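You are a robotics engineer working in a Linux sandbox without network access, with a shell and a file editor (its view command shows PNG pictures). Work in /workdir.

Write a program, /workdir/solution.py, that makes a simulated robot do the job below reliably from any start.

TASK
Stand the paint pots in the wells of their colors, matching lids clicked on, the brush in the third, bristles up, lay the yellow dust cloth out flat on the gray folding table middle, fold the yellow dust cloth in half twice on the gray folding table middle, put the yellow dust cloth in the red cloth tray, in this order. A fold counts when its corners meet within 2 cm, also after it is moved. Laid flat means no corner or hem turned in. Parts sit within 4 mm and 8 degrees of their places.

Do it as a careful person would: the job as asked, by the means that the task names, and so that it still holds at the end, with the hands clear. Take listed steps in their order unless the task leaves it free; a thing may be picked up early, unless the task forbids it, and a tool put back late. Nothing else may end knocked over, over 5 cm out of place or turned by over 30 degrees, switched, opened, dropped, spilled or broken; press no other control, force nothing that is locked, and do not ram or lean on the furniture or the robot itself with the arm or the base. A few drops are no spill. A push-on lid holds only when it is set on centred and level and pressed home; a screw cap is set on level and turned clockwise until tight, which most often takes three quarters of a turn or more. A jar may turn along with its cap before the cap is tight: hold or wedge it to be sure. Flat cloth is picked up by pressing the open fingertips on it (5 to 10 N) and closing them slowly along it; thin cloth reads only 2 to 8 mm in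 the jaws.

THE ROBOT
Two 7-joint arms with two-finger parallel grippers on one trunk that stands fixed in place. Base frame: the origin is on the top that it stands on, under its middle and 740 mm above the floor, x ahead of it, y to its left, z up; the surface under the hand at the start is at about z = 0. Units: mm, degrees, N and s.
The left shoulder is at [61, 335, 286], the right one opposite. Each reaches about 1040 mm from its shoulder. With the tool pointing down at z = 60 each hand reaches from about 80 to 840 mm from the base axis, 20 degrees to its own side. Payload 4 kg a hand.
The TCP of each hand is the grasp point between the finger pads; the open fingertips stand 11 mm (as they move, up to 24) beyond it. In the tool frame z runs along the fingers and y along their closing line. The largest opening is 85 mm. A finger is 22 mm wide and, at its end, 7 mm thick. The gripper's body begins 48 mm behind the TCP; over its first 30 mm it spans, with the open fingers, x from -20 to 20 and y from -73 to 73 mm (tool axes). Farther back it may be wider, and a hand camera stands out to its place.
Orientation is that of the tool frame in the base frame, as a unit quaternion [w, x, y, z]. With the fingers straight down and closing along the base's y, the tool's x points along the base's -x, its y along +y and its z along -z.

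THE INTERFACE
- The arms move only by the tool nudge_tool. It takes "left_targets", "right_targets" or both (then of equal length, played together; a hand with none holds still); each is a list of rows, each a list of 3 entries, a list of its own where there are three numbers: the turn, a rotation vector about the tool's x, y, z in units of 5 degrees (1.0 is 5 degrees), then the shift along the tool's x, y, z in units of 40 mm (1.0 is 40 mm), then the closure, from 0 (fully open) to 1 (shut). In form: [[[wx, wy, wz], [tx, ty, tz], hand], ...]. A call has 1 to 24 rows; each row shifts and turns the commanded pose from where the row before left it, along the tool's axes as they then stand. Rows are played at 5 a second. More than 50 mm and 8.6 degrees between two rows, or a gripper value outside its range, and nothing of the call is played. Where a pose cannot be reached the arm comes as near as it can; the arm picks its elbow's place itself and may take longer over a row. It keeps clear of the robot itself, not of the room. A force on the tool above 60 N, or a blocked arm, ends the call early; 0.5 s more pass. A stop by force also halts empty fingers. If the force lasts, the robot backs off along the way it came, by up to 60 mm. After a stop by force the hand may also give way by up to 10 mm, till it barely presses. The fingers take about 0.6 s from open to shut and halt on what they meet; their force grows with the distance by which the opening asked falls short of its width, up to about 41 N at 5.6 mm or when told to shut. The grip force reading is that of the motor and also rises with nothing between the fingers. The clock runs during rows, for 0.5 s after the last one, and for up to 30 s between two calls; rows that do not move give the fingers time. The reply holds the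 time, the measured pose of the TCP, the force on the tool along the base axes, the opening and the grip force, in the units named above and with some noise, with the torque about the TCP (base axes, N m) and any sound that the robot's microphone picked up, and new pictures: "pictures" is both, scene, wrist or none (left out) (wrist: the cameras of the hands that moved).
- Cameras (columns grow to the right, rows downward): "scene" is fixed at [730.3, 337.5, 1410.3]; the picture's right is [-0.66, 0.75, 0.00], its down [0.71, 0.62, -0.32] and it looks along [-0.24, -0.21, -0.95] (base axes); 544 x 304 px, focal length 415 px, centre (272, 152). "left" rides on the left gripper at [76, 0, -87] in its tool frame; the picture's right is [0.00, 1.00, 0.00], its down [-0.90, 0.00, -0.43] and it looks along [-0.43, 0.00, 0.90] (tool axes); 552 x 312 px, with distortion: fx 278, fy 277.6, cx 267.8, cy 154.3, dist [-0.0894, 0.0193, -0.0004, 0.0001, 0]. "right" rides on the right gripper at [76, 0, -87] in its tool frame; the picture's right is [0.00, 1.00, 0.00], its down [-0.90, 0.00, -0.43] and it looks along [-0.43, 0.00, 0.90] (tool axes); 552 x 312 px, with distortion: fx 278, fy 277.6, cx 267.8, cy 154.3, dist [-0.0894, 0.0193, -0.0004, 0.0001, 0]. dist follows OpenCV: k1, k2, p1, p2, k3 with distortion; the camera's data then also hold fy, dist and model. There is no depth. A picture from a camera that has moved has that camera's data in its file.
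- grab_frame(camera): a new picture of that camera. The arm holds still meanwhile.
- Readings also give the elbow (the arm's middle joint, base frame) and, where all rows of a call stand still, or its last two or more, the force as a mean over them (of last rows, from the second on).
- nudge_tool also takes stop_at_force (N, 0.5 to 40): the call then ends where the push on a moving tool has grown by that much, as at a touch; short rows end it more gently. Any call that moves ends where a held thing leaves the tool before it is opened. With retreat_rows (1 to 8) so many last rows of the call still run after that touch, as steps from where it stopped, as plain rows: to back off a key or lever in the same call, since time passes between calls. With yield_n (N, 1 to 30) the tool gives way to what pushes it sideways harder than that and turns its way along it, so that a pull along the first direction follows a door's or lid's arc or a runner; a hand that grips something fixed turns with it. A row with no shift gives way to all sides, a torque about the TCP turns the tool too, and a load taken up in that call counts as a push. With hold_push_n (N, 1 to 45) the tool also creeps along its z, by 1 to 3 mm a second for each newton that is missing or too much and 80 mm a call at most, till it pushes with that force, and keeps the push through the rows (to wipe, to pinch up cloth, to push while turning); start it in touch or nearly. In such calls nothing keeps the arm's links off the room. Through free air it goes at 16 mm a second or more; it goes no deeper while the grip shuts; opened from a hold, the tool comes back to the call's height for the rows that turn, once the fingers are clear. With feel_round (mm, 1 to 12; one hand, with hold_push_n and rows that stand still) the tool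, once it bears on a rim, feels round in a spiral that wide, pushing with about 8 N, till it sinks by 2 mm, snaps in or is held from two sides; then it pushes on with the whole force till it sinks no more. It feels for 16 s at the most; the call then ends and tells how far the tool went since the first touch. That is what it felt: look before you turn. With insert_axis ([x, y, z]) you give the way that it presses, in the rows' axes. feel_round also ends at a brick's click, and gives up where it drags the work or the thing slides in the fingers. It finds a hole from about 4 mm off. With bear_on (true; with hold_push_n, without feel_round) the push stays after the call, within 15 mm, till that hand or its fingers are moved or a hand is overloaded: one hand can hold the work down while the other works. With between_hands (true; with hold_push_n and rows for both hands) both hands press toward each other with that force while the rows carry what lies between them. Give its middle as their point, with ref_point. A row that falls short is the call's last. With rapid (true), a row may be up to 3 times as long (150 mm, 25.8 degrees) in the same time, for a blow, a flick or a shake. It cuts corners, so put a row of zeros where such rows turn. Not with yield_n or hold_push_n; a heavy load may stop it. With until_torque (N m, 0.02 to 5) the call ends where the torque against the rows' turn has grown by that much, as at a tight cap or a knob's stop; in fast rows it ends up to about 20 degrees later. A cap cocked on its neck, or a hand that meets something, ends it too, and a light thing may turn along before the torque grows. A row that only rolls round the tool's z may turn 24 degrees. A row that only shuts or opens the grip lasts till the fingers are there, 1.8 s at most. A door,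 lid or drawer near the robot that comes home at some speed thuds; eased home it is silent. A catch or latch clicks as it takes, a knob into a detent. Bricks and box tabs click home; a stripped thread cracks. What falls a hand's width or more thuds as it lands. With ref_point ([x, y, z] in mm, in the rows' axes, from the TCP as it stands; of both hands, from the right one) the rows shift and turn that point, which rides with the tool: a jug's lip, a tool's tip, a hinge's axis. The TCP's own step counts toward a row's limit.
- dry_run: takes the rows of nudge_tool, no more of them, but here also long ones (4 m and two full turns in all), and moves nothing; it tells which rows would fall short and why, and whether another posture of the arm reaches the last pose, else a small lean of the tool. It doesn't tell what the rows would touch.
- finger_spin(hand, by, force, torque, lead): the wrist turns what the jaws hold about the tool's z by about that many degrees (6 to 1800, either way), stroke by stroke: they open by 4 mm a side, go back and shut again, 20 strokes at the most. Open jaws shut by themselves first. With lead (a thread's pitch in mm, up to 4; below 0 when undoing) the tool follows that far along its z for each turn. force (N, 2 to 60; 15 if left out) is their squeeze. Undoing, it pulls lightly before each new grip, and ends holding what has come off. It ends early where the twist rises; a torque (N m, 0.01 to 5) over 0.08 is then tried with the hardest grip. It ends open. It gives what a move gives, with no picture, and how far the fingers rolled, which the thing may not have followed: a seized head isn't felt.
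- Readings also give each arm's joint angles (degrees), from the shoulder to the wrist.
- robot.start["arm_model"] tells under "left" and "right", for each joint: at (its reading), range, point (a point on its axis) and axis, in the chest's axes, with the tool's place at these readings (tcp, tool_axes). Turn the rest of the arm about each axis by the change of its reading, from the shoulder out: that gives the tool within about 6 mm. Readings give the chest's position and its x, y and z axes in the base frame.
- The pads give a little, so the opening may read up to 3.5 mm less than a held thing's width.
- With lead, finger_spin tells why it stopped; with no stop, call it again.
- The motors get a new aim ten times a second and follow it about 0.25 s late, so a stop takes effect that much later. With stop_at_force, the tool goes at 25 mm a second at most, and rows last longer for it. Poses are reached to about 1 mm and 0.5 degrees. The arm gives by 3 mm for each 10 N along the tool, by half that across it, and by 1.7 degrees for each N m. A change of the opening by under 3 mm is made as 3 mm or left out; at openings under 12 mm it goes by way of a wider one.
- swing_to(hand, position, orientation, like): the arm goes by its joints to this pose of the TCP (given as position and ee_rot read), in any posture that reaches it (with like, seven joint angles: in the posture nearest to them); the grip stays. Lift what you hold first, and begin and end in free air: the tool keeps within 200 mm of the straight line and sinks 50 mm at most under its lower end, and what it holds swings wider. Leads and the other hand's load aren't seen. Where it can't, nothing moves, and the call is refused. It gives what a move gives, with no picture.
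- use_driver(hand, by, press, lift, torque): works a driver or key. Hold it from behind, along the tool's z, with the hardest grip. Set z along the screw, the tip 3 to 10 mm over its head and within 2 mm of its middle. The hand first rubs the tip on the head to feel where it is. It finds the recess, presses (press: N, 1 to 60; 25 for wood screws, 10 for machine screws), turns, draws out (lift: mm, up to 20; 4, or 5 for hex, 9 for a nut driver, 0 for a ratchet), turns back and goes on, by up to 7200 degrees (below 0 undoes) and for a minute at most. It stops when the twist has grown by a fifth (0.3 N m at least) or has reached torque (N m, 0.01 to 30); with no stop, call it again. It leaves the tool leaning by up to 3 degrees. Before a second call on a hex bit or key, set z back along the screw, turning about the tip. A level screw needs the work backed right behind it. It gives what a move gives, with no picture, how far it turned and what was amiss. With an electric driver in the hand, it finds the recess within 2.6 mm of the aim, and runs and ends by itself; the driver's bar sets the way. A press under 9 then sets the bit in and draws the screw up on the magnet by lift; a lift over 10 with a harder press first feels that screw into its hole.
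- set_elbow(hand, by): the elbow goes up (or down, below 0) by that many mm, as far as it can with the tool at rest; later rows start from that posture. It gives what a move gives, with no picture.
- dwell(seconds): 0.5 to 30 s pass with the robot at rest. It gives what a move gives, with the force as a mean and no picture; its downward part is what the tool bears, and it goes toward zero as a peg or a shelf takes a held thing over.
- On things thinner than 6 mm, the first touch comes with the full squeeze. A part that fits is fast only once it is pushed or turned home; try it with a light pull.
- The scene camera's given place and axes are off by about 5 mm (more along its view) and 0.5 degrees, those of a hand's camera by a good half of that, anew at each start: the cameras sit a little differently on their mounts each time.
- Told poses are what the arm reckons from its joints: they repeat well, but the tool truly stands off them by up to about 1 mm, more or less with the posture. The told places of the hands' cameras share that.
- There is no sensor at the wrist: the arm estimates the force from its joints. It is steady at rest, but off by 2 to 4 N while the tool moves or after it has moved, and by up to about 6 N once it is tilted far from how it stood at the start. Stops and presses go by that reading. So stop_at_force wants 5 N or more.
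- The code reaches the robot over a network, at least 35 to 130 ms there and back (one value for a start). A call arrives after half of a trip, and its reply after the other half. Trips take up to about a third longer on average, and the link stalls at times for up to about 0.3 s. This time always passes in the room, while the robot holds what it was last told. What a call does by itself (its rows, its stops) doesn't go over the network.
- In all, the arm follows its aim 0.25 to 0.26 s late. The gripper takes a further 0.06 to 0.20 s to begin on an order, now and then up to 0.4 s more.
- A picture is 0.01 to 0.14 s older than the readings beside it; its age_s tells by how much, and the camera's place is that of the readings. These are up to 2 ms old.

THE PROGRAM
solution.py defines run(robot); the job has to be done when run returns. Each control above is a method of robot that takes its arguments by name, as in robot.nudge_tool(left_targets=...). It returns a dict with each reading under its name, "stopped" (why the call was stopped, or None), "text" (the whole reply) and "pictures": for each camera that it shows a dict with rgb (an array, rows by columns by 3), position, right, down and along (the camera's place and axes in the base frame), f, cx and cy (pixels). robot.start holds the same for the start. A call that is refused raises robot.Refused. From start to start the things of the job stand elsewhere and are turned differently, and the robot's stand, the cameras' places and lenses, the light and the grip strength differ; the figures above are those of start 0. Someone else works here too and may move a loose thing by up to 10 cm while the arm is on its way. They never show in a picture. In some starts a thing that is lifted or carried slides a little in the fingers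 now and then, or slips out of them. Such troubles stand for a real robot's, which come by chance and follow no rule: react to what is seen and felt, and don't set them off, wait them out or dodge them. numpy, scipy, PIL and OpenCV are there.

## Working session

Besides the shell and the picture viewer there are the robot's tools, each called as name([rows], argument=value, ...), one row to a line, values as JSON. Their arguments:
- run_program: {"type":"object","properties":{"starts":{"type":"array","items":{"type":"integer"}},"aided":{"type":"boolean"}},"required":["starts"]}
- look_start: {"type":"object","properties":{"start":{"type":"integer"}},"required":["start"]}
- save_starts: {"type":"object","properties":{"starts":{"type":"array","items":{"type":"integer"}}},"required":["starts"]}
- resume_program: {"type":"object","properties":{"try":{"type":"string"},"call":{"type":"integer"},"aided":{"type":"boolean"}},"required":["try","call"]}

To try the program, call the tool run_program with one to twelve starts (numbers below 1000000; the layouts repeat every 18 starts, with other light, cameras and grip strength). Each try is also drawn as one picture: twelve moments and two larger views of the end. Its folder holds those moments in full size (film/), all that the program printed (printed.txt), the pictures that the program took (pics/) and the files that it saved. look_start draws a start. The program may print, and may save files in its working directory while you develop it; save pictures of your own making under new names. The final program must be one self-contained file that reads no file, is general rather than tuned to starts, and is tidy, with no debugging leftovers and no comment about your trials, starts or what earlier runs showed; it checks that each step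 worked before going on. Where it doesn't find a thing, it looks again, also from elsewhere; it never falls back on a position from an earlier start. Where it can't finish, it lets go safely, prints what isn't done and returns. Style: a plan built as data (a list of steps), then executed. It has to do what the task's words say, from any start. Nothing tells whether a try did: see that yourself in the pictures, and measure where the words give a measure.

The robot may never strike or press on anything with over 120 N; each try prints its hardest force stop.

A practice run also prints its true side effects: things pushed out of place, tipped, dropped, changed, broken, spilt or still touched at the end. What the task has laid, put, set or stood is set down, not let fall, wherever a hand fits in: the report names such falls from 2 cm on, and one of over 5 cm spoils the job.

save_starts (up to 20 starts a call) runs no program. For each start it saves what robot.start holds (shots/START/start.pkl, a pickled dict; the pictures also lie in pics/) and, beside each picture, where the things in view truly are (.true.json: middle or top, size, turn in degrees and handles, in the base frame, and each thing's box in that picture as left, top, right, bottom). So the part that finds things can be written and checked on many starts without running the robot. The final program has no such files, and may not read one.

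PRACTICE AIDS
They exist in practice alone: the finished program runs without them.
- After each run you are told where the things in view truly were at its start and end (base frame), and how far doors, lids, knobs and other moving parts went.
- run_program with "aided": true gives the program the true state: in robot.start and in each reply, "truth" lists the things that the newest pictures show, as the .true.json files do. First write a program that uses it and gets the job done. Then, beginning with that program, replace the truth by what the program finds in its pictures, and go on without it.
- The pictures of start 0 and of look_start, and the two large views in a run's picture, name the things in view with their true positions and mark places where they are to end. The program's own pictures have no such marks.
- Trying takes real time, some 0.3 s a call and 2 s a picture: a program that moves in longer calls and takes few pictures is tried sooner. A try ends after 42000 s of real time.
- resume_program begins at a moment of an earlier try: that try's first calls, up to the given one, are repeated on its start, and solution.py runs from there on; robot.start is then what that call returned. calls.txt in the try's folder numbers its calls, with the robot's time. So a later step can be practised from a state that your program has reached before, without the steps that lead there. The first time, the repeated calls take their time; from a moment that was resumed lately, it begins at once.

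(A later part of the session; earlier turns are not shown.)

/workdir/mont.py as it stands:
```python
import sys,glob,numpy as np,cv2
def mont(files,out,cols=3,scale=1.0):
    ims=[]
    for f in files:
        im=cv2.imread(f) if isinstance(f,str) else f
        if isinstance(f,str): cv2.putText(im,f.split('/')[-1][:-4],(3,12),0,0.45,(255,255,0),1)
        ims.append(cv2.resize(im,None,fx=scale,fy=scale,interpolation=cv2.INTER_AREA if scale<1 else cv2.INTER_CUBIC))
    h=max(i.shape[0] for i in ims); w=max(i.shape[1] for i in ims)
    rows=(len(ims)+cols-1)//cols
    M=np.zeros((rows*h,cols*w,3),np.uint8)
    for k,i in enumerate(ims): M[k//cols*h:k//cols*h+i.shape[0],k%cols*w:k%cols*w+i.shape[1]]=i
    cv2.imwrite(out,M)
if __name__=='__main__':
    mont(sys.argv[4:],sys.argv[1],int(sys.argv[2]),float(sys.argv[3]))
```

```bash
cd /workdir; cat src/c_sight.py src/d_things.py src/e_parts.py
```

```text
# ---------------------------------------------------------------- pictures
# A colour is three logarithms, taken against the table's own gray: brightness, red over green, blue over green.

PALETTE = {name: (np.array(mean), np.array(spread)) for name, (mean, spread) in {
    "table": ((-0.05, 0.0, 0.0), (0.4, 0.04, 0.04)),
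    "white": ((0.2, 0.02, -0.02), (0.4, 0.06, 0.06)),
    "green": ((-0.35, -0.26, -0.22), (0.5, 0.09, 0.1)),
    "cream": ((0.25, 0.08, -0.15), (0.4, 0.05, 0.06)),
    "wood": ((-0.68, 0.31, -0.21), (0.35, 0.1, 0.09)),
    "handle": ((-0.15, 0.26, -0.48), (0.4, 0.09, 0.15)),
    "bristles": ((-0.85, 0.18, -0.18), (0.4, 0.07, 0.08)),
    "red": ((-0.6, 0.98, -0.25), (0.6, 0.28, 0.2))}.items()}


def likeness(colours, name):
    mean, spread = PALETTE[name]
    return np.exp(-0.25 * ((((colours - mean) / spread) ** 2).sum(-1)) ** 1.5 / 2)


def sample(image, pixels):
    """The picture's values at these columns and rows."""
    flat = np.asarray(pixels, np.float32).reshape(-1, pixels.shape[-2], 2)
    values = cv2.remap(image, flat, None, cv2.INTER_LINEAR, borderMode=cv2.BORDER_CONSTANT)
    return values.reshape(pixels.shape[:-1] + image.shape[2:])


class View:
    """A picture of a hand's camera. The mount is how the camera is truly turned (degrees) and shifted."""

    def __init__(self, picture, opening, mount, gray):
        self.told_place = np.array(picture["position"], float)
        self.told_axes = Rotation.from_matrix(np.array([picture[axis] for axis in ("right", "down", "along")]).T).as_matrix()
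        self.focal = np.array([picture["f"], picture.get("fy", picture["f"])])
        self.centre = np.array([picture["cx"], picture["cy"]])
        self.dist = np.array(picture.get("dist", np.zeros(5)), float)
        self.rgb = cv2.GaussianBlur(picture["rgb"].astype(np.float32), (0, 0), 0.7)
        self.mount(mount)
        self.balance(gray)
        self.clear = self.past_fingers(opening)

    def mount(self, mount):
        self.axes = self.told_axes @ Rotation.from_rotvec(mount[:3], degrees=True).as_matrix()
        self.place = self.told_place + self.told_axes @ mount[3:]

    def balance(self, gray):
        self.light = self.rgb / np.float32(gray)
        logs = np.log(self.light + 0.02)
        self.colours = np.dstack([logs[..., 1], logs[..., 0] - logs[..., 1], logs[..., 2] - logs[..., 1]])

    def past_fingers(self, opening):
        """1 where neither the picture's border nor the camera's own hand is in the way."""
        clear = np.zeros(self.rgb.shape[:2], np.uint8)
        clear[2:-2, 2:-2] = 1
        tip, half = tip_reach(opening), opening / 2
        c, s = heading(CAMERA_TILT)
        boxes = (((14, half - 2.5, half + 11, tip + 3), (14, half - 2.5, half + 11, tip - 40)),
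                 ((15, half + 4, half + 17, tip - 9), (17, half + 2, half + 22, tip - 42)),
                 ((19, half + 1, half + 23, tip - 42), (23, 0, half / 2 + 50, -70)))
        for side, box in itertools.product((-1, 1), boxes):
            points = np.array([(sign * x, side * y, z) for x, *ys, z in box for y in ys for sign in (-1, 1)])
            local = (points - CAMERA_PLACE) @ np.array([[0, 1, 0], [-c, 0, -s], [-s, 0, c]]).T
            cv2.fillConvexPoly(clear, cv2.convexHull(self.lens(local, 3.0).round().astype(np.int32)), 0)
        return clear.astype(np.float32)

    def lens(self, local, widest=1.7):
        k1, k2, p1, p2, k3 = self.dist
        flat = local[..., :2] / np.maximum(local[..., 2:], 1.0)
        x, y = flat[..., 0], flat[..., 1]
        r2 = np.minimum(x * x + y * y, widest)
        gain = 1 + r2 * (k1 + r2 * (k2 + r2 * k3))
        bent = np.stack([x * gain + 2 * p1 * x * y + p2 * (r2 + 2 * x * x),
                         y * gain + 2 * p2 * x * y + p1 * (r2 + 2 * y * y)], -1)
        return np.clip(bent * self.focal + self.centre, -3000, 3000)

    def pixels(self, points):
        return self.lens((points - self.place) @ self.axes)

    def at(self, points):
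        """The colours at these places, and whether they are in sight."""
        pixels = self.pixels(points)
        return sample(self.colours, pixels), sample(self.clear, pixels) > 0.99

    def plan(self, z, centre, reach, step):
        """The picture laid onto a level plane: the grid's places, their colours, and whether they are in sight."""
        line = np.arange(-reach, reach + step / 2, step)
        grid = np.stack(np.meshgrid(centre[0] + line, centre[1] + line, [z], indexing="ij"), -1)[:, :, 0]
        return grid[..., :2], *self.at(grid)

    def edges(self, points, inward, names, reach):
        """Looks for edges across an outline. Gives each point's pixel, the way across, and the edge strengths along it.

        An edge counts as far as the colour that is named lies on its inward side."""
        pixels = self.pixels(points)
        normals = self.pixels(points + inward[:, 0]) - pixels
        tangents = self.pixels(points + inward[:, 1]) - pixels
        tangents /= np.maximum(np.linalg.norm(tangents, axis=1, keepdims=True), 1e-9)
        square = tangents[:, ::-1] * [-1, 1]
        normals = square * np.sign((square * normals).sum(1, keepdims=True))
        line = pixels[:, None] + normals[:, None] * np.arange(-reach - 1, reach + 3.1, 0.5)[:, None]
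        light = sum(sample(self.light, line + tangents[:, None] * aside) for aside in (-1.5, 0, 1.5)) / 3
        step = light[:, 4:-4] - light[:, :-8]
        shade = step.mean(-1, keepdims=True)
        strength = np.sqrt(shade[..., 0] ** 2 + 4 * ((step - shade) ** 2).sum(-1))
        inside, clear = sample(self.colours, line[:, 7:-1]), sample(self.clear, line)
        for name in set(names) - {None}:
            named = np.array([other == name for other in names])
            strength[named] *= ndimage.maximum_filter1d(likeness(inside[named], name), 7, axis=1) ** 0.5
        return pixels, normals, strength * (clear[:, :-8] * clear[:, 8:] > 0.99)


class Outline:
    """Points on a thing's edges, each with a step inward and a step along the edge, and the colour inside."""

    def __init__(self):
        self.points, self.steps, self.names = np.zeros((0, 3)), np.zeros((0, 2, 3)), []

    def add(self, points, inward, along, name):
        points = np.reshape(points, (-1, 3))
        steps = np.stack([np.broadcast_to(step, points.shape) for step in (inward, along)], 1)
        self.points, self.steps = np.vstack([self.points, points]), np.vstack([self.steps, steps])
        self.names += [name] * len(points)
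        return self

    def arc(self, centre, radius, name, side, degrees=(0, 360), count=40):
        """The named colour lies outside (side is 1), inside (-1), above (2) or below (-2)."""
        angles = np.radians(degrees[0] + (np.arange(count) + 0.5) / count * (degrees[1] - degrees[0]))
        out = np.c_[np.cos(angles), np.sin(angles), 0 * angles]
        return self.add(centre + out * radius, out * side if abs(side) == 1 else (0, 0, side / 2),
                        np.cross((0, 0, 1), out), name)

    def line(self, a, b, inward, name, count):
        return self.add(np.linspace(a, b, count + 2)[1:-1], inward, unit(np.subtract(b, a)), name)

    def placed(self, place):
        """The points and steps for a place: x, y, z, and a turn as a rotation vector in degrees."""
        turn = Rotation.from_rotvec(place[3:], degrees=True).as_matrix().T
        return self.points @ turn + place[:3], self.steps @ turn


def find_edges(view, outline, place, reach):
    """The nearest good edge for each point of the outline: its pixel, the way across it, and its weight."""
    pixels, normals, strength = view.edges(*outline.placed(place), outline.names, reach)
    offsets = np.linspace(-reach, reach, strength.shape[1])
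    best = np.argmax(np.minimum(strength, 0.3 + strength / 8) * np.exp(-(offsets / reach) ** 2), 1)
    rows, inner = np.arange(len(best)), np.clip(best, 2, len(offsets) - 3)
    inner = np.clip(inner + np.argmax([strength[rows, inner + k] for k in (-1, 0, 1)], 0) - 1, 1, len(offsets) - 2)
    before, peak, after = (strength[rows, inner + k] for k in (-1, 0, 1))
    shift = np.clip((after - before) / np.maximum(2 * (2 * peak - before - after), 1e-6), -1, 1)
    weight = np.clip((peak - 0.04) / 0.1, 0, 1) * (peak >= np.maximum(before, after))
    return pixels + normals * (offsets[inner] + shift / 2)[:, None], normals, weight


def fit_outline(view, outline, place, moves, reaches=(6, 3, 2)):
    """Moves an outline onto the picture's edges. Each row of moves is a likely change of its place.

    Gives the new place and the share of the points in sight that found an edge."""
    amounts = np.zeros(len(moves))
    for reach in reaches:
        found, normals, weight = find_edges(view, outline, place + amounts @ moves, reach)

        def misses(trial):
            return ((view.pixels(outline.placed(place + trial @ moves)[0]) - found) * normals).sum(1)

        for _ in range(3):
            miss = misses(amounts)
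            slopes = np.array([(misses(amounts + step) - miss) / 0.01 for step in np.eye(len(moves)) * 0.01])
            pull = slopes * weight / (1 + (miss / (reach / 4)) ** 2)
            amounts = amounts - np.linalg.solve(pull @ slopes.T + np.eye(len(moves)), pull @ miss + amounts)
    best = place + amounts @ moves
    seen = view.at(outline.placed(best)[0])[1]
    return best, float((weight * (abs(misses(amounts)) < 1.0)).sum() / max(seen.sum(), len(seen) / 3))


def search_outline(view, outline, places, reach=1.5):
    """Of these places, the one at which the outline meets the most edges."""
    return max(places, key=lambda place: np.minimum(
        view.edges(*outline.placed(place), outline.names, reach)[2].max(1), 0.25).sum())


# ---------------------------------------------------------------- finding the things that keep their shape

SLIDES = np.array([[3.0, 0, 0, 0, 0, 0], [0, 3.0, 0, 0, 0, 0]])
SLIDES_AND_TURN = np.vstack([SLIDES, [0, 0, 0, 0, 0, 3.0]])


def level(xy, z=0.0, yaw=0.0):
    return np.array([xy[0], xy[1], z, 0, 0, yaw], float)


def rectangle(centre, course, length, width):
    return np.asarray(centre) + spun(np.array([[1, 1], [1, -1], [-1, -1], [-1, 1]]) * [length / 2, width / 2], course)


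def blobs(mask, least):
    """The connected parts of a mask that have at least so many cells, the largest first."""
    count, labels, stats, _ = cv2.connectedComponentsWithStats(mask.astype(np.uint8))
    return [labels == i for i in sorted(range(1, count), key=lambda i: -stats[i, 4]) if stats[i, 4] >= least]


def disc(radius):
    return cv2.getStructuringElement(cv2.MORPH_ELLIPSE, (2 * radius + 1,) * 2)


def opened(mask, radius):
    return cv2.morphologyEx(mask.astype(np.uint8), cv2.MORPH_OPEN, disc(radius)) > 0


def closed(mask, radius):
    return cv2.morphologyEx(mask.astype(np.uint8), cv2.MORPH_CLOSE, disc(radius)) > 0


def box_round(points):
    """The least rectangle round these points: its centre, the heading of its long side, its length and width."""
    centre, (a, b), angle = cv2.minAreaRect(np.float32(points))
    return np.array(centre), angle + 90 * (a < b), max(a, b), min(a, b)


class Holder:
    """The block with the three wells; its yaw is the heading from the brush's well to the others."""
    LENGTH, WIDTH, TOP, FLOOR = 186.0, 80.0, 22.0, 5.0
    WELLS = {"brush": ((-65.0, -8.0), 12.0), "green": ((-5.0, -8.0), 23.0), "cream": ((61.0, -8.0), 23.0)}

    def __init__(self):
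        self.xy, self.yaw = None, 0.0

    def well(self, name):
        return self.xy + spun(self.WELLS[name][0], self.yaw)

    @property
    def place(self):
        return level(self.xy, 0, self.yaw)

    @property
    def blocks(self):
        return [block(self.xy + spun((-73, v), self.yaw), self.xy + spun((73, v), self.yaw), 24, self.TOP) for v in (-20, 20)]

    def outline(self, view, place):
        outline = Outline()
        camera = spun(view.place[:2] - place[:2], -place[5])
        for name, (middle, radius) in self.WELLS.items():
            outline.arc(np.r_[middle, self.TOP], radius, "wood", 1, count=30)
            label = rectangle((middle[0], 28), 0, 50, 18)
            for a, b in zip(label, np.roll(label, -1, 0)) if name != "brush" else ():
                outline.line(np.r_[a, self.TOP], np.r_[b, self.TOP], np.r_[unit(across(b - a)), 0], "wood", int(apart(a, b) / 6))
        corners = rectangle((0, 0), 0, self.LENGTH, self.WIDTH)
        for a, b in zip(corners, np.roll(corners, -1, 0)):
            out = unit(across(b - a))
            z = 0.0 if (camera - a) @ out > 0 else self.TOP
            outline.line(np.r_[a, z], np.r_[b, z], np.r_[-out, 0], "wood", int(apart(a, b) / 7))
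        return outline

    def guesses(self, view, near, reach):
        """Places at which something of the holder's colour and size lies."""
        grid, colours, seen = view.plan(self.TOP, near, reach, 3.0)
        wood = opened((likeness(colours, "wood") > 0.4) & seen, 1)
        for blob in blobs(closed(wood, 3), 250)[:3]:
            centre, course, length, width = box_round(grid[blob])
            if 55 < width < 125 and 100 < length < 240:
                yield from (level(centre + spun((u, v), course), 0, course + turn) for turn in (0, 180)
                            for u in np.linspace(-1, 1, 2 * int(abs(length - self.LENGTH) / 14) + 3) * (abs(length - self.LENGTH) / 2 + 2)
                            for v in np.linspace(-1, 1, 3) * abs(width - self.WIDTH) / 2)

    def find(self, view, near=None, reach=220):
        """Follows the holder from where it was, else seeks it by its colour; tells whether it was seen."""
        def fit(place):
            return fit_outline(view, self.outline(view, place), place, SLIDES_AND_TURN, (8, 4, 2))

        place, share = fit(self.place) if self.xy is not None else (None, 0.0)
        if share < 0.55:
            guesses = list(self.guesses(view, self.xy if near is None else near, reach))
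            if guesses:
                best = search_outline(view, self.outline(view, guesses[0]), guesses[:60], 4)
                place, share = max((place, share), fit(best), key=lambda found: found[1])
        if share > 0.35:
            self.xy, self.yaw = place[:2], wrap(place[5])
        return share > 0.35

    def calibrate(self, views):
        """How the camera truly sits on the hand, from pictures of the holder from several sides; and the miss in mm."""
        records = []
        for view in views:
            if self.find(view):
                outline = self.outline(view, self.place)
                place, _ = fit_outline(view, outline, self.place, np.diag([3.0, 3, 4, 1, 1, 1]), (4, 2))
                records.append((view, outline, *find_edges(view, outline, place, 2)))
        spreads = np.r_[[0.3] * 3, [2.5] * 3, [50.0] * 3, 0.5, [0.4, 0.4, 0.4, 0.05, 0.05, 0.05] * len(records)]

        def misses(trial):
            values, parts = trial * spreads, []
            for i, (view, outline, found, normals, weight) in enumerate(records):
                view.mount(values[:6])
                place = self.place + level(values[6:8], values[9], values[8]) + values[10 + 6 * i:16 + 6 * i]
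                miss = ((view.pixels(outline.placed(place)[0]) - found) * normals).sum(1)
                parts.append(np.arcsinh(miss / 0.3) * weight * 0.4)
            return np.concatenate([trial, *parts])

        best = optimize.least_squares(misses, np.zeros(len(spreads)), max_nfev=12).x * spreads
        return best[:6], float(abs(best[10:]).max()) if len(records) > 2 else math.inf


# ---------------------------------------------------------------- handling pots, lids and the brush

@dataclasses.dataclass(eq=False)
class Part:
    name: str
    width: float
    height: float
    grip: float                 # how high above its underside the fingertips take it
    xy: np.ndarray = None
    foot: float = 0.0

    @property
    def block(self):
        return block(self.xy, self.xy, self.width / 2, self.foot + self.height)

    def held_at(self, xy, foot, yaw, lean, room=0.0):
        """The hand's pose when the part stands so in its fingers, which are open by some room."""
        p = tip_pose(xy, foot + self.grip + 11 * math.sin(math.radians(abs(lean))), yaw, heading(yaw) * lean, self.width)
        return moved(p, heading(yaw) * math.tan(math.radians(lean)) * min(12.0, (self.height - self.grip) / 2),
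                     opening=min(FULL_OPEN, self.width + room))


class PartHandler:
    """The left hand's work with things that stand."""

    def __init__(self, body):
        self.body, self.hand = body, body.left

    def holds(self, part, goal, rim, row, others):
        """The cheapest way to hold a part from where it stands to the goal: its two headings and its lean."""
        hand, leans = self.hand, (0, -7, 7, -14, 14, -22, 22, -30, 30)
        picks = hand.outward(part.xy) + np.arange(-135, 136, 15)
        places = np.array([yaw + turn for yaw in hand.yaws(goal, row) for turn in (0, -20, 20)])
        costs = []
        for xy, foot, rise, yaws, room in ((part.xy, part.foot, 110, picks, 26), (goal, rim - 10, 45, places, 14)):
            lows = [part.held_at(xy, foot, yaw, lean, room) for lean in leans for yaw in yaws]
            ways = np.array([[moved(low, dz=rise), moved(low, dz=25), low] for low in lows])
            costs.append(Rehearsal(hand, ways, [self.body.table] + others, steps=1).cost.reshape(len(leans), -1))
        total = costs[0][:, :, None] + costs[1][:, None] + (np.array(leans)[:, None, None] / 7) ** 2 \
            + ((picks[:, None] - places) / 120) ** 2 + ((picks[:, None] - hand.aim[3]) / 150) ** 2 \
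            + (wrap(places - row, 180) / 25) ** 2
        lean, pick, place = np.unravel_index(np.argmin(total), total.shape)
        if total.min() >= FORBIDDEN:
            raise Trouble(f"no way to hold the {part.name}")
        return picks[pick], places[place], leans[lean]

    def carry(self, part, hover, foot, others):
        """Takes the held part, low and round the other things, to a pose in which its underside is this high."""
        start, ways, extra = self.hand.aim, [], []
        side = np.r_[unit(across(hover - start)), np.zeros(5)]
        for low in (16, 36, 70, 108):
            for bow in (0, -50, 50, -100, 100, -160, 160):
                keys = start + np.outer([0, 0, 0.35, 0.7, 1, 1], hover - start) + np.outer([0, 0, bow, bow, 0, 0], side)
                keys[1:5, 2] = hover[2] - foot + np.array([low, low, max(low, foot), max(low, foot)])
                ways.append(keys), extra.append(low / 30 + abs(bow) / 80)
        ways = np.array(ways)
        steps = (ways[:, 1:-1, None] + np.diff(ways[:, 1:], axis=1)[:, :, None] * np.linspace(0, 1, 9)[:, None])
        steps = steps.reshape(len(ways), -1, 7)
        others = np.array(others)
        room = np.maximum(plan_gap(steps, others) - part.width / 2, (steps[..., 2:3] - hover[2] + foot - others[:, 5]) * 2)
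        cost = Rehearsal(self.hand, ways, [self.body.table, *others], True, leaving=True).cost + extra \
            + 3 * squeeze(room.min((1, 2)), 6, 20)
        way = ways[np.argmin(cost) if cost.min() < FORBIDDEN else -7]
        return self.body.play(Path(self.hand).to(way[1], speed=90).through([way[2:]], 130).wait(1))
```

```bash
cd /workdir; cat src/f_cloth.py src/dev.py src/x6.py lib.py build.sh
```

```text
# ---------------------------------------------------------------- handling the cloth
# Every move with the cloth is of one kind: pinch it, let it hang, glide it onto the table and let go.
# Held by two corners it spreads out. Held by the ends of its middle line it falls in half, corner on corner.

CLOTH = np.array([330.0, 270.0])
MIDDLE_SIZE = 400.0
ROBOT_BLOCKS = [block((0, 0), (0, 0), 50, 60), block((0, 0), (42, 0), 32, 110),
                block((61, 335), (61, 335), 54, 300), block((61, -335), (61, -335), 54, 300)]


@dataclasses.dataclass
class Grip:
    """A place to pinch: the fingers close along the heading, give or take the play in degrees."""
    xy: np.ndarray
    heading: float
    opening: float
    play: float = 0.0
    height: float = 2.0
    doubt: float = 0.0
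    roll: float = None          # a scoop: the finger ahead stands still, the other comes to it and ends so far rolled
    upright: float = 12.0       # the lean that costs one

    @property
    def held(self):
        return self.xy + heading(self.heading) * self.opening / 2 * (self.roll is not None)

    def stroke(self, low, opening):
        """The pose at this opening of a scoop that began in the pose low."""
        ahead = heading(self.heading)
        level = math.degrees(math.asin(min(0.45, self.height / (opening + 7))))
        roll = level + max(0.0, self.roll - 25) * (1 - opening / self.opening) ** 2
        c, s = heading(roll)
        z = max(self.height, (opening + 7) * s) - s * opening / 2
        side = across(ahead)
        return tip_pose(self.held - ahead * c * opening / 2, z, low[3], side * (low[4:6] @ side) + ahead * roll, opening)


@dataclasses.dataclass
class Hold:
    """How the cloth hangs from its grips, and how it is to lie behind them when it has landed."""
    grips: list
    span: float                 # between the hands when the cloth is taut
    drop: float                 # from the fingertips down to the hem
    lead: float                 # of the cloth beyond the hands, ahead and to the sides
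    body: float = None          # held by an edge: the heading from it into the cloth
    after: object = None        # from the corners of the landed cloth to the holds that may come next
    release: tuple = (10.0, 0.0)
    flip: bool = False
    width: float = None
    bias: float = 0.0           # so much more cloth goes to the half that lands below
    profile: np.ndarray = None  # distances ahead and heights of the fingertips as they lay it down
    lies: tuple = None          # how far it reaches behind the hands and ahead of them in the end

    def __post_init__(self):
        self.width = self.width or self.span + 2 * self.lead
        self.profile = glide(self.drop) if self.profile is None else self.profile
        self.lies = self.lies or (self.drop, self.lead)


def glide(drop):
    """Distances ahead and heights of the fingertips that lay a hanging cloth out behind them, hem first."""
    return np.array([(0, drop + 18), (70, drop - 22), (drop / 2 + 58, drop / 2), (drop + 14, 32), (drop + 36, 0)])


class ClothHandler:
    def __init__(self, body, middle):
        self.body = body
        self.middle = middle

    @staticmethod
    def pinch_ways(hand, grip):
        """The ways down onto a grip, with their costs."""
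        ways, costs = [], []
        for turn in (0.0, -grip.play, grip.play)[:3 if grip.play else 1]:
            for yaw in hand.yaws(grip.xy, grip.heading + 90 + turn):
                for lean in (0, -4, 4, -10, 10, -20, 20):
                    low = tip_pose(grip.xy + heading(yaw) * lean * 0.4, grip.height + abs(lean) * 0.17, yaw,
                                   heading(yaw) * lean, grip.opening)
                    if grip.roll is not None:
                        low = moved(grip.stroke(low, grip.opening), dz=abs(lean) * 0.17)
                    ways.append([moved(low, dz=SAFE_HEIGHT), moved(low, dz=40), low])
                    costs.append((turn / 30) ** 2 + (lean / grip.upright) ** 2)
        return np.array(ways), np.array(costs)

    def pinches(self, grips, keep=3):
        """The cheapest ways to take the grips, no two of them alike in their wrists' turns: (cost, {hand: (grip, way)})."""
        found = []
        for hands in itertools.permutations(self.body.hands, len(grips)):
            options = [self.pinch_ways(hand, grip) for hand, grip in zip(hands, grips)]
            trials = [Rehearsal(hand, ways, self.body.blocks(), steps=1) for hand, (ways, _) in zip(hands, options)]
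            costs = [trial.cost + extra for trial, (_, extra) in zip(trials, options)]
            picks = np.array(list(itertools.product(*[np.argsort(cost)[:10] for cost in costs])))
            total = sum(cost[pick] for cost, pick in zip(costs, picks.T))
            if len(hands) == 2:
                gaps = gap_between(trials[0].balls[picks[:, 0]], COARSE_RADII, trials[1].balls[picks[:, 1]], COARSE_RADII)
                total = total + 2 * squeeze(gaps.min(1), 10, 45)
            seen = []
            for i in np.argsort(total):
                ways = [trial.ways[pick] for trial, pick in zip(trials, picks[i])]
                yaws = np.array([way[0, 3] for way in ways])
                if total[i] < FORBIDDEN and all(abs(yaws - other).max() > 90 for other in seen):
                    seen.append(yaws)
                    found.append((float(total[i]), dict(zip(hands, zip(grips, ways)))))
        return sorted(found, key=lambda option: option[0])[:keep]

    def outside(self, corners):
        """The share of a rectangle that lies outside the table's middle."""
        u, v = (share.reshape(-1, 1) for share in np.meshgrid(*[np.linspace(0.03, 0.97, 12)] * 2))
        points = corners[..., :1, :] + u * (corners[..., 1:2, :] - corners[..., :1, :]) \
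            + v * (corners[..., 3:, :] - corners[..., :1, :])
        return np.clip((abs(points - self.middle).max(-1) - MIDDLE_SIZE / 2) / 24 + 0.5, 0, 1).mean(-1)

    def landings(self, hold):
        """Places to land the cloth on: rows of cost, the hands' last x and y, and their course; and the cloth's corners."""
        length, width, run = sum(hold.lies), hold.width, hold.profile[:, 0] - hold.profile[-1, 0]
        shifts = np.array([(x, y) for x in range(-40, 161, 20) for y in range(-120, 121, 30)], float)
        blocks = np.array(ROBOT_BLOCKS + self.body.things())
        swept = np.array([(u, v) for u in np.linspace(run[0], run.max() + 15, 9) for v in np.linspace(-0.5, 0.5, 9) * width])
        rows, corners = [], []
        for course in range(-180, 180, 15):
            centres = self.middle + shifts
            ends = centres + heading(course) * (length / 2 - hold.lies[1])
            shapes = centres[:, None] + rectangle((0, 0), course, length, width)
            room = plan_gap(ends[:, None] + spun(swept, course), blocks).min((1, 2))
            cost = 25 * self.outside(shapes) + (shifts ** 2).sum(1) / 130 ** 2 + 2 * squeeze(room, 4, 25)
            best = np.argsort(cost)[[0, 1, 2, 4, 7, 11, 17, 25]]
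            rows.append(np.c_[cost[best], ends[best], np.full(len(best), course)]), corners.append(shapes[best])
        rows, corners = np.vstack(rows), np.vstack(corners)
        return rows[rows[:, 0] < FORBIDDEN], corners[rows[:, 0] < FORBIDDEN]

    @staticmethod
    def flights(hold, taken, ends, courses, profile):
        """For each landing, each hand's keys from the pinch to the end of the glide, and how far the cloth turns."""
        places = np.array([grip.held for grip, _ in taken.values()])
        centre = places.mean(0)
        line = bearing(places[0] - places[-1]) if len(places) == 2 else hold.body + 90
        if hold.body is None:
            turns = wrap(courses - line - 90, 180)
        else:
            ahead = line + 90 + 180 * (abs(wrap(line + 90 - hold.body)) < 90)
            turns = wrap(courses - ahead - 180 * hold.flip)
        ahead_of = np.array([heading(course) for course in courses])
        high = hold.drop + 45
        flights = {}
        for (hand, (grip, way)), side in zip(taken.items(), (1, -1) if len(places) == 2 else (0,)):
            half = np.array([[heading(line + turn * share) * side for share in (0, 0, 0.33, 0.67, 1) + (1,) * len(profile)]
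                             for turn in turns])
            keys = np.zeros(half.shape[:2] + (7,))
            start = ends - ahead_of * profile[-1, 0]
            keys[:, :5, :2] = centre + (start - centre)[:, None] * np.array([0, 0, 0.33, 0.67, 1])[:, None]
            keys[:, 5:, :2] = start[:, None] + ahead_of[:, None] * profile[:, :1]
            keys[:, :, :2] += half * hold.span / 2
            keys[:, 0, :2] = grip.held
            keys[:, :, 2] = np.r_[min(110.0, hold.drop / 2), [high] * 4, profile[:-1, 1], profile[-1, 1] + hold.release[0]]
            twist = 0.0
            if hold.body is not None and side and grip.roll is None:
                inward = bearing(-heading(line) * side - heading(ahead))
                twist = wrap(inward - grip.heading)
                twist -= hold.flip * side * wrap(line - ahead)
            keys[:, :, 3] = way[-1, 3] + turns[:, None] * np.r_[0, 0, 0.33, 0.67, [1] * (1 + len(profile))] \
                + twist * np.r_[0, 0.5, [1] * (3 + len(profile))]
            flights[hand] = keys
        wishes = ahead_of[:, None] * hold.release[1] * np.r_[[0] * (2 + len(profile)), 0.4, 0.9, 1][:, None]
        leans = easy_leans({hand: keys[:, :, :3].reshape(-1, 3) for hand, keys in flights.items()}, wishes.reshape(-1, 2))
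        for hand, (_, way) in taken.items():
            keys = flights[hand]
            keys[:, :, 4:6] = leans[hand].reshape(wishes.shape)
            keys[:, 0, 4:6] = (keys[:, 0, 4:6] + way[-1, 4:6]) / 2
            flights[hand] = np.concatenate([np.tile(way[-1], (len(turns), 1, 1)), by_tips(keys)], 1)
            flights[hand][:, :2, :2] -= np.array([heading(angle) for angle in courses - turns])[:, None] * hold.bias
        return flights, turns

    def plan(self, hold, landings=None):
        """The best pinch and flight for a hold: (cost, the pinch, each hand's keys, the landed cloth's corners)."""
        rows, shapes = self.landings(hold) if landings is None else landings
        profile = hold.profile
        found, near = [], []
        for cost, taken in self.pinches(hold.grips):
            flights, turns = self.flights(hold, taken, rows[:, 1:3], rows[:, 3], profile)
            total = cost + rows[:, 0] + (turns / 120) ** 2
            easy = np.ones(len(rows), bool)
            for hand, keys in flights.items():
                azimuth = np.degrees(np.arctan2(*(keys[:, :, 1::-1] - hand.model.shoulder[1::-1]).transpose(2, 0, 1)))
                easy &= abs(keys[:, :, 3] - azimuth).max(1) < 185
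            picks = np.flatnonzero(easy)[np.argsort(total[easy])[:48]]
            if len(picks):
                rated = total[picks] + self.body.rate({hand: keys[picks] for hand, keys in flights.items()})
                found += [(value, taken, {hand: keys[i] for hand, keys in flights.items()}, shapes[i])
                          for value, i in zip(rated, picks) if value < FORBIDDEN]
                near += [(value, total[i], taken, {hand: keys[i] for hand, keys in flights.items()}, shapes[i])
                         for value, i in zip(rated, picks)]
        if not found:
            for _, cost, taken, flights, shape in sorted(near, key=lambda option: option[0])[:3]:
                value, flights = self.body.polish(flights, np.r_[[0.02] * (len(profile) + 4), 0.1, 0.3])
                found += [(cost + value, taken, flights, shape)] * bool(cost + value < FORBIDDEN)
        best, tried = None, []
        for value, *rest in sorted(found, key=lambda option: option[0]):
            if len(tried) == 16 or best and value >= best[0] - 0.3:
                break
            if any(abs(rest[2] - shape).max() < 45 for shape in tried):
                continue
            tried.append(rest[2])
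            if hold.after:
                value += min(FORBIDDEN / 2, hold.after(rest[2]))
            if not best or value < best[0]:
                best = (value, *rest)
        return best

    def ease(self, grips):
        """The cost of taking these grips."""
        return min([FORBIDDEN] + [cost for cost, _ in self.pinches(grips, 1)])

    def pinch(self, taken, flights, watch=lambda stage: None):
        body, hands = self.body, list(taken)
        grips = [grip for grip, _ in taken.values()]
        low = [flights[hand][0] for hand in hands]
        body.travel({hand: moved(p, dz=SAFE_HEIGHT) for hand, p in zip(hands, low)})
        body.play(Path(*hands).to(*[moved(p, dz=14) for p in low]).to(*[moved(p, dz=1) for p in low], rows=2))
        body.play(Path(*hands).wait(4), hold_push_n=7)
        watch("a")
        path = Path(*hands)
        if grips[0].roll is None:
            path.grip(14, 2)
        else:
            for opening in np.arange(grips[0].opening - 3.5, 6, -3.5):
                path.to(*[grip.stroke(p, opening) + moved(hand.aim - p, opening=0) for hand, grip, p in zip(hands, grips, low)])
        body.play(path.grip(0), hold_push_n=7)
        watch("b")
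        body.play(Path(*hands).up(25, speed=60))
        watch("c")

    def fly(self, flights):
        hands, keys = list(flights), [k[1:] for k in flights.values()]
        path = Path(*hands).through([k[:1] for k in keys], 130).through([k[1:6] for k in keys], 190).wait(4)
        return self.body.play(path) or self.body.play(
            Path(*hands).through([k[6:8] for k in keys], 150).through([k[8:] for k in keys], 90))

    def let_go(self, hands, opening):
        self.body.play(Path(*hands).grip(opening, 2).wait(2).up(40, speed=110).up(70))

# ---------------------------------------------------------------- DEV
import pickle, time, os
np.set_printoptions(precision=1, suppress=True, linewidth=200)
_play, _swing = Body.play, Body.swing
START = int(os.getcwd().split('start')[-1].split('_')[0]) if 'start' in os.getcwd().split('/')[-1] else -1
def log(*a):
    with open('log.txt', 'a') as f: print(*a, file=f)
def _state(self, h, want):
    log('    ', h.side[0], ' '.join(f'{v:.1f}' for v in h.pose), '| err', ' '.join(f'{v:.1f}' for v in (h.pose - want)[:4]), '| F', ' '.join(f'{v:.1f}' for v in h.force), '| q', *np.degrees(h.joints).round().astype(int))
def _text(self):
    extra = [l for l in self.reply['text'].split('\n') if not l.startswith(('left', 'right', 'chest', 'clock', 'stopped', 'stops so'))]
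    if extra: log('     TEXT', extra)
def _logged(self, path, **o):
    t = time.time(); want = dict(zip(path.hands, path.ends()))
    r = _play(self, path, **o)
    log(f"[{self.reply['clock']:.1f}] rows {len(path.rows[path.hands[0]])-1} real {time.time()-t:.0f} {o or ''} {(r or '')[:110]}")
    for h in path.hands: _state(self, h, want[h])
    _text(self)
    return r
def _swung(self, hand, goal):
    t = time.time(); r = _swing(self, hand, goal)
    log(f"[{self.reply['clock']:.1f}] SWING real {time.time()-t:.0f} {r or ''}"); _state(self, hand, goal); _text(self)
< truncated lines 265-296 >
    return [Grip(p + e * (d - op / 2), bearing(e), op, 0, height, roll=roll, upright=6) for p in (Q[0] + u * inset, Q[1] - u * inset)]
def s_hold(Q, d, z):
    g = edge_grips(Q, d, 14, 2.5); D = 270 - d; h = 22
    return Hold(g, apart(g[0].xy, g[1].xy) - 1, D, 14, g[0].heading, flip=True, release=(z, 0), lies=(d, 135 - d),
                profile=np.array([(0, D + 18), (70, D - 22), (D / 2 + 58, D / 2), (D + 2, 64), (h + 130, 76), (h + d + 42, 60), (h + d + 12, 38), (h + d, 0)]))

def rigid(b, T, mid, tray):
    L = b.left; P = PartHandler(b); hc = mid + (400, 34)
    parts = {n: Part(n, w, h, g, np.array(T[n]['centre'][:2])) for n, w, h, g in (('green paint pot', 44, 50, 24), ('cream paint pot', 44, 50, 24), ('green pot lid', 51, 13, 2.5), ('cream pot lid', 51, 13, 2.5), ('stubby touch-up brush', 21, 92, 40))}
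    fixed = tray_blocks(tray) + [block(hc + (-58, 0), hc + (58, 0), 48, 22)]
    heap = [block(*[T['yellow dust cloth']['centre'][:2]] * 2, 110, 55)]
    b.things = lambda: fixed + [p.block for p in parts.values()]
    def shot(tag):
        t = truth(b, 'left', tag); SHOTS[-1]['pose'] = L.pose.copy()
        for n, p in parts.items():
            if n in t: p.xy = np.array(t[n]['centre'][:2])
        return t
    b.travel({L: view_pose((500, 260), 450, 0), b.right: b.rest_pose(b.right)}); shot('survey')
    b.travel({L: view_pose((540, 150), 400, 0)}); shot('survey')
    for yaw, tilt, h in ((-100, 20, 230), (-10, 25, 220), (80, 20, 230), (10, 5, 220)):
        b.travel({L: view_pose(hc, h, yaw, tilt)}); shot('holder')
    for n, dx, rim, floor in (('green paint pot', -5, 22, 4), ('cream paint pot', 61, 22, 4), ('green pot lid', -5, 54, 44), ('cream pot lid', 61, 54, 44), ('stubby touch-up brush', -65, 22, 4)):
        p = parts[n]; goal = hc + (dx, -8.2); log('PART', n)
        for attempt in range(3):
            others = fixed + heap + [q.block for q in parts.values() if q is not p and apart(q.xy, goal) > 10]
            pick, place, lean = P.holds(p, goal, rim, 0, others); log('HOLD', pick, place, lean)
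            was = p.xy.copy(); low = p.held_at(p.xy, 0, pick, lean, 85)
            b.travel({L: moved(low, dz=max(105, p.height + 35) - p.grip)}); shot('hover ' + n)
            if apart(was, p.xy) < 10: break
        low = p.held_at(p.xy, 0, pick, lean, 26)
        b.play(Path(L).to(moved(low, dz=p.height - p.grip + 14))); shot('near ' + n)
        b.play(Path(L).to(low, speed=70).wait(1)); shot('around ' + n)
        b.play(Path(L).grip(p.width - (7 if 'lid' in n else 3.5), 2).wait(2)); shot('grip ' + n)
        hover = moved(p.held_at(goal, rim + 12, place, lean), opening=L.aim[6])
        P.carry(p, hover, rim + 12, others); t = shot('held ' + n); log('TRUE', t.get(n))
        b.play(Path(L).to(moved(hover, dz=floor - rim - 15), speed=25), stop_at_force=6)
        foot = lambda: L.pose[2] - hover[2] + rim + 12
        log('FOOT', n, round(foot(), 1))
        if foot() > (52.5 if 'lid' in n else floor + 8):
            b.play(Path(L).wait(3), hold_push_n=10, feel_round=5); log('FOOT felt', round(foot(), 1))
        if 'lid' in n:
            for f in (20, 32, 45):
                b.heard = ''; b.play(Path(L).wait(8), hold_push_n=f); log('FOOT push', f, round(foot(), 1), 'click' in b.heard)
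                if 'click' in b.heard: break
            b.play(Path(L).to(moved(L.pose, opening=L.aim[6]), rows=2))
        shot('set ' + n)
        b.play(Path(L).grip(p.width + 14, 2).wait(1).up(max(60, p.height - p.grip + 20), speed=120)); t = shot('left ' + n); log('TRUE', t.get(n)); p.foot = floor

def run(robot):
    b = Body(robot); L, R = b.hands
    T = {t['name']: t for t in robot.start['truth']}
    C = np.array(T['yellow dust cloth']['own_corners'])[:, :2]
    mid = np.array(T['pot holder']['centre'][:2]) - (400, 34); tray = T['red cloth tray']; tc = np.array(tray['centre'][:2])
    edge = mid[1] + 450; b.table = table_top(edge)
    V = [12, 28, 48, 46, 84, 64, 120, 138, 156, 174, 192, 210].index(START)
    d2, zrel, end, style = (44, 52)[V % 2], (14, 24)[V // 2 % 2], -1 if V % 3 == 2 else 1, V // 6
    depth, th, thr = (24, 32)[V % 2 ^ V // 2 % 2], (65, 80)[V // 3 % 2], (25, 38)[V // 2 % 2 ^ V // 6]
    log('VARIANT d', d2, 'z', zrel, 'end', end, 'style', style, 'depth', depth, 'th', th, thr)
    rigid(b, T, mid, tray)
    b.things = lambda: tray_blocks(tray) + [block(mid + (395, 26), mid + (461, 26), 27, 60), block(mid + (335, 26), mid + (335, 26), 12, 97), block(mid + (345, 34), mid + (455, 34), 45, 22)]
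    H = ClothHandler(b, mid)
    def see(hand, tag):
        for cam in (hand.side, 'scene', b.other(hand).side):
            c = truth(b, cam, tag).get('yellow dust cloth')
            if c: see.C = np.array(c['own_corners']); return np.array(c['own_corners'])[:, :2], np.array(c['corners'])[:, :2]
    def look(tag, at, hand=L, yaw=None, h=330):
        yaw = (50 if hand is L else -20) if yaw is None else yaw
        b.travel({hand: view_pose(at + heading(yaw) * -30, h, yaw), b.other(hand): b.rest_pose(b.other(hand))})
        return see(hand, tag)
    def do(hold, tag, opening=44, **kw):
        p = H.plan(hold, **kw)
        if not p: log('NO PLAN', tag); return None
        cost, taken, flights, shape = p
        log('PLAN', tag, round(cost, 1), 'cpu', 0, shape.round().tolist(), 'out', H.outside(shape).round(2), {h.side: w[-1].round().tolist() for h, (g, w) in taken.items()})
        H.pinch(taken, flights); log('GRIP', tag, [h.opening for h in taken]); H.fly(flights); H.let_go(list(taken), opening)
        return shape
    def result(tag, f):
        C = see.C; D = (C - C.mean(0))[:, :2]
        log('RES', tag, 'spread', round(max(np.linalg.norm(p - q) for p in C for q in C)), 'along', (D @ f).round(), 'side', (D @ across(f)).round(), 'z', C[:, 2])
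    f1 = lambda Q: fold_hold(Q, longside(Q), 40, 12, release=(18, -35), bias=2)
    b.travel({L: b.rest_pose(L), R: b.rest_pose(R)}); C, Q = see(L, 'heap')
    def only(hold, centres, courses):
        length, width = sum(hold.lies), hold.width
        return (np.array([(0, *(np.array(c) + heading(a) * (length / 2 - hold.lies[1])), a) for c in centres for a in courses]), np.array([rectangle(c, a, length, width) for c in centres for a in courses]))
    hold = corner_hold(C, 3, 2, 270, 330, 40, release=(18, 0), after=lambda Q: H.ease(f1(Q).grips))
    rows, shapes = H.landings(hold); k = abs(wrap(rows[:, 3], 180)) < 50
    shape = do(hold, 'drape1', landings=(rows[k], shapes[k]))
    C, Q = see(L, 'flat1')
    if V in (0, 5):
        at = C[3] + unit(C.mean(0) - C[3]) * 22; low = tip_pose(at, 3, 0)
        b.travel({R: moved(low, dz=60)}); b.play(Path(R).to(low, speed=100)); b.play(Path(R).wait(12), hold_push_n=15); b.play(Path(R).up(130)); C, Q = see(R, 'pressed')
    u = unit(C[3] + C[2] - C[0] - C[1]); F = np.array([C[0], C[1], C[1] + u * 329, C[0] + u * 329])
    if min(apart(C[0], C[3]), apart(C[1], C[2])) < 300: F = np.array([C[3] - u * 325, C[2] - u * 325, C[2] + u * 4, C[3] + u * 4])
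    shape = do(f1(F), 'fold1', landings=only(f1(F), [(290, 30), (290, 70)], [0]))
    if shape is None: return
    C, Q = see(L, 'fold1'); log('RES fold1', (C[3] - C[0]).round(), (C[2] - C[1]).round())
    K = sorted([(C[0] + C[3]) / 2, (C[1] + C[2]) / 2], key=lambda p: -end * p[1]); w = unit(across(K[1] - K[0])); w *= np.sign((Q.mean(0) - K[0]) @ w)
    far = [0, 3] if apart(C[0], K[1]) < 50 else [1, 2]
    wide = min(166, ((Q - K[0]) @ w).max()); S = np.array([K[0], K[0] + w * wide, K[1] + w * wide, K[1]])
    for attempt in range(2):
        hold = s_hold(S, d2, zrel); rows, shapes = H.landings(hold); k = abs(wrap(rows[:, 3] - hold.body)) < 40
        p = H.plan(hold, (rows[k], shapes[k]))
        if not p: log('NO PLAN fold2'); return
        cost, taken, fl, shape = p; hands = list(taken); e = unit(shape[0] - shape[3])
        log('PLAN', 'fold2', round(cost, 1), 'cpu', 0, shape.round().tolist(), 'e', e, {h.side: k[-1].round().tolist() for h, k in fl.items()})
        H.pinch(taken, fl); log('GRIP fold2', [h.opening for h in hands]); [truth(b, h.side, 'fold2c') for h in hands]
        if attempt or min(h.opening for h in hands) > 4 or isinstance(robot.start, dict) and 'Fake' in str(type(robot)): break
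        p = Path(*hands).to(*[moved(tip_pose(g.held, 7, fl[h][0, 3], h.aim[4:6], 0)) for h, (g, _) in taken.items()], speed=60)
        b.play(p.to(*[moved(fl[h][0], dz=5) for h in hands], rows=5).up(60)); see(L, 'back'); d2 += 8
    part = lambda i, j: [fl[h][i:j] for h in hands]
    b.play(Path(*hands).through(part(1, 2), 130).through(part(2, 7), 190).wait(4))
    b.play(Path(*hands).through(part(7, 10), 140).wait(1).through(part(10, 11), 110).wait(1))
    C, Q = see(L, 'fold2l'); truth(b, 'right', 'fold2l')
    corner = [h for h in hands if taken[h][0] is hold.grips[0]][0]; inward = unit(tip_of(fl[b.other(corner)][-1]) - tip_of(fl[corner][-1]))[:2]
    fix = C[far].mean(0) + e * d2 + inward * 14 - tip_of(fl[corner][-1])[:2]; log('FIX', fix @ e, fix @ inward, (C[far[0]] - C[far[1]]))
    fix = np.clip(fix, -25, 25)
    for h in hands: fl[h][11:, :2] += fix
    b.play(Path(*hands).through(part(11, 13), 100).through(part(13, 14), 60).wait(1)); [truth(b, h.side, 'fold2h') for h in hands]
    b.play(Path(*hands).to(*[moved(h.aim, -e * 27, opening=58) for h in hands], rows=4).wait(2)); [truth(b, h.side, 'fold2o') for h in hands]
    b.play(Path(*hands).up(40, speed=110).up(70))
    C, Q = look('fold2', shape.mean(0)); result('fold2', -e)
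    # to the edge
    def stack(C, Q):
        S = np.median(C, 0); i = int(np.argmin([apart(q, S) for q in Q])); K = Q[i - 2]
        return S, unit(S - K), np.sign(across(S - K) @ (Q[i - 1] - Q[i - 3])) * np.sign(apart(Q[i], Q[i - 1]) - apart(Q[i], Q[i - 3]))
    S, g, chir = stack(C, Q); phi = 120; turn = wrap(phi - bearing(g))
    goal = np.array([400, edge + depth * .866 + 13]); back, op = ((104, 80), (70, 56))[style]
    ways = []
    for yaw in L.yaws(S, bearing(g) + 90 * (1 - style)):
        for bow in (0, 50, 100):
            for lean in (0, -8, 8):
                p0, p1 = S - g * back, goal - heading(phi) * back
                ways.append([tip_pose(p0 + (p1 - p0) * f + (bow * k, 0), z, yaw + turn * t, heading(yaw + turn * t) * lean, op) for f, k, t, z in ((0, 0, 0, 130), (0, 0, 0, 7), (.3, .8, .45, 7), (.65, 1, .9, 7), (1, 0, 1, 7))] + [np.full(7, bow / 50 + abs(lean) / 4)])
    ways = np.array(ways); cost = b.rate({L: ways[:, :-1]}) + ways[:, -1, 0]; way = ways[np.argmin(cost), :-1]; log('PLAN drag', round(cost.min(), 1), 'cpu', 0, rectangle(goal - heading(phi) * 106, phi + 39, 165, 135).round().tolist(), turn, way[1])
    b.travel({L: way[0]}); b.play(Path(L).to(moved(way[1], dz=22)).to(way[1], speed=50)); b.play(Path(L).wait(5), hold_push_n=9)
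    p = Path(L).through([way[2:] + (L.aim - way[1]) * np.eye(7)[2]], 90); R_ = p.rows[L]
    for i in range(0, len(R_) - 1, 24):
        q = Path(L); q.rows[L] += [r + (L.aim - R_[i]) * np.eye(7)[2] for r in R_[i + 1:i + 25]]; b.play(q, hold_push_n=9); truth(b, 'left', 'drag')
    b.play(Path(L).up(30, speed=80).up(70))
    C, Q = look('edge', goal - heading(phi) * 50, L, 30, 250); result('edge', heading(phi))
    S, g, _ = stack(C, Q); log('EDGE over', S[1] - edge, 'bearing', bearing(g)); phi = bearing(g)
    at = S - g * depth; short = edge + 11 * abs(g[0]) + 4 - at[1]
    if short > 0: at = at + g * short / g[1]
    D = 213 - apart(at, S); options = []
    for k in range(4):
        a = tray['yaw'] + 90 * k; course = phi + wrap(a + chir * 39.3 - phi); f = heading(course); slack = np.array([(214, 184), (184, 214)][k % 2]) - (165, 135); end_ = tc + f * (D - 106.5) - spun((slack / 2 - np.minimum(20, slack / 2)) * np.sign(spun(f, -a)), a)
        for side in (-90, 90):
            for la, tr in itertools.product((20, 32, 44), (thr, 25, 16)):
                prof = [(10, D + 125, la), (10, D + 50, la), (42, D + 2, la), (D / 2 + 52, D / 2 + 4, (la + tr) / 2), (D + 18, 38, tr), (D + 36, 12, tr)]
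                keys = [tip_pose(at, 4, phi + side, -g * th), tip_pose(at - g * 5, 50, phi + side, -g * (th - 15)), tip_pose(at - g * 50, 160, phi + side, -g * 40), tip_pose(at - g * 110, D + 125, phi + side, -g * 20)]
                keys += [tip_pose(end_ + f * (x - D - 36), z, course + side, -f * l) for x, z, l in prof]
                options.append((keys, f, abs(la - 30) / 20 + (thr - tr) / 2, rectangle(tc, a, 165, 135)))
    cost = b.rate({L: np.array([o[0] for o in options])}) + [o[2] for o in options]; keys, f, _, shape = options[np.argmin(cost)]; keys = np.array(keys)
    log('PLAN tray', round(cost.min(), 1), 'cpu', 0, shape.round().tolist(), keys[0], keys[-1])
    log('PLAN parts', 0, [{k: round(float(v[0])) for k, v in Rehearsal(L, [o[0]], b.blocks()).parts.items() if v[0] > 1} for o in options[::3]]) if 'Fake' in str(type(robot)) and cost.min() > 50 else 0
    if cost.min() > 400: return
    near = moved(keys[0], g * 55, opening=70)
    b.travel({L: moved(near, dz=135)}); b.play(Path(L).to(near)); truth(b, 'left', 'traya')
    b.play(Path(L).to(moved(keys[0], opening=70), speed=70).wait(1)); truth(b, 'left', 'trayb')
    b.play(Path(L).grip(14, 4).grip(0).wait(2)); log('GRIP tray', L.opening); truth(b, 'left', 'trayc')
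    b.play(Path(L).through([keys[1:3]], 110).through([keys[3:5]], 190).through([keys[5:6]], 120).wait(5)); truth(b, 'right', 'hang'); truth(b, 'scene', 'hang')
    b.play(Path(L).through([keys[6:8]], 130).through([keys[8:]], 80).wait(1)); log('GRIP tray', L.opening); truth(b, 'left', 'trayh')
    A = axes_of(L.aim); up = A[:, 1] * np.sign(A[2, 1]); p = moved(L.aim, opening=32); p[:3] += up * 14
    b.play(Path(L).to(p, rows=3).wait(2)); truth(b, 'left', 'trayo')
    p = p.copy(); p[:3] -= A[:, 2] * 45
    b.play(Path(L).to(p, speed=70).up(90))
    truth(b, 'left', 'trayl')
    C, Q = look('tray', tc, R); result('tray', f)
import glob,pickle,numpy as np,cv2
from mont import mont
exec(''.join(open(f).read() for f in sorted(glob.glob('/workdir/src/[a-z]_*.py'))))
np.set_printoptions(precision=2,suppress=True,linewidth=200)
STARTS=(12,28,48,46,84,64,120,138,156,174,192,210)
def shots(run,s): return pickle.load(open(f'/workdir/runs/{run}_start{s}/shots.pkl','rb'))
def gray_of(S):
    sh=S[0]; v=View(sh['pic'],85,np.zeros(6),np.ones(3)); g,_,ok=v.plan(0,(500,340),140,5); return np.median(sample(v.rgb,v.pixels(np.dstack([g,0*g[...,0]])))[ok],0)
def view_of(sh,gray,mount=np.zeros(6)): return View(sh['pic'],sh['opening'][sh['camera']],mount,gray)
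def canvas(v,k=2,gain=110): return cv2.resize(np.clip(v.light[...,::-1]*gain,0,255).astype('u1'),None,fx=k,fy=k,interpolation=cv2.INTER_CUBIC)
def dots(im,px,col=(255,0,0),k=2,r=1):
    for p in np.reshape(px,(-1,2)): cv2.circle(im,tuple(np.round(((p+.5)*k-.5)*16).astype(int).tolist()),r*16,col,-1,cv2.LINE_AA,4)
#!/bin/bash
# usage: build.sh [extra files...]
cd /workdir; cat src/[a-z]_*.py "$@" > solution.py; python3 -c "import ast;ast.parse(open('solution.py').read())"
```

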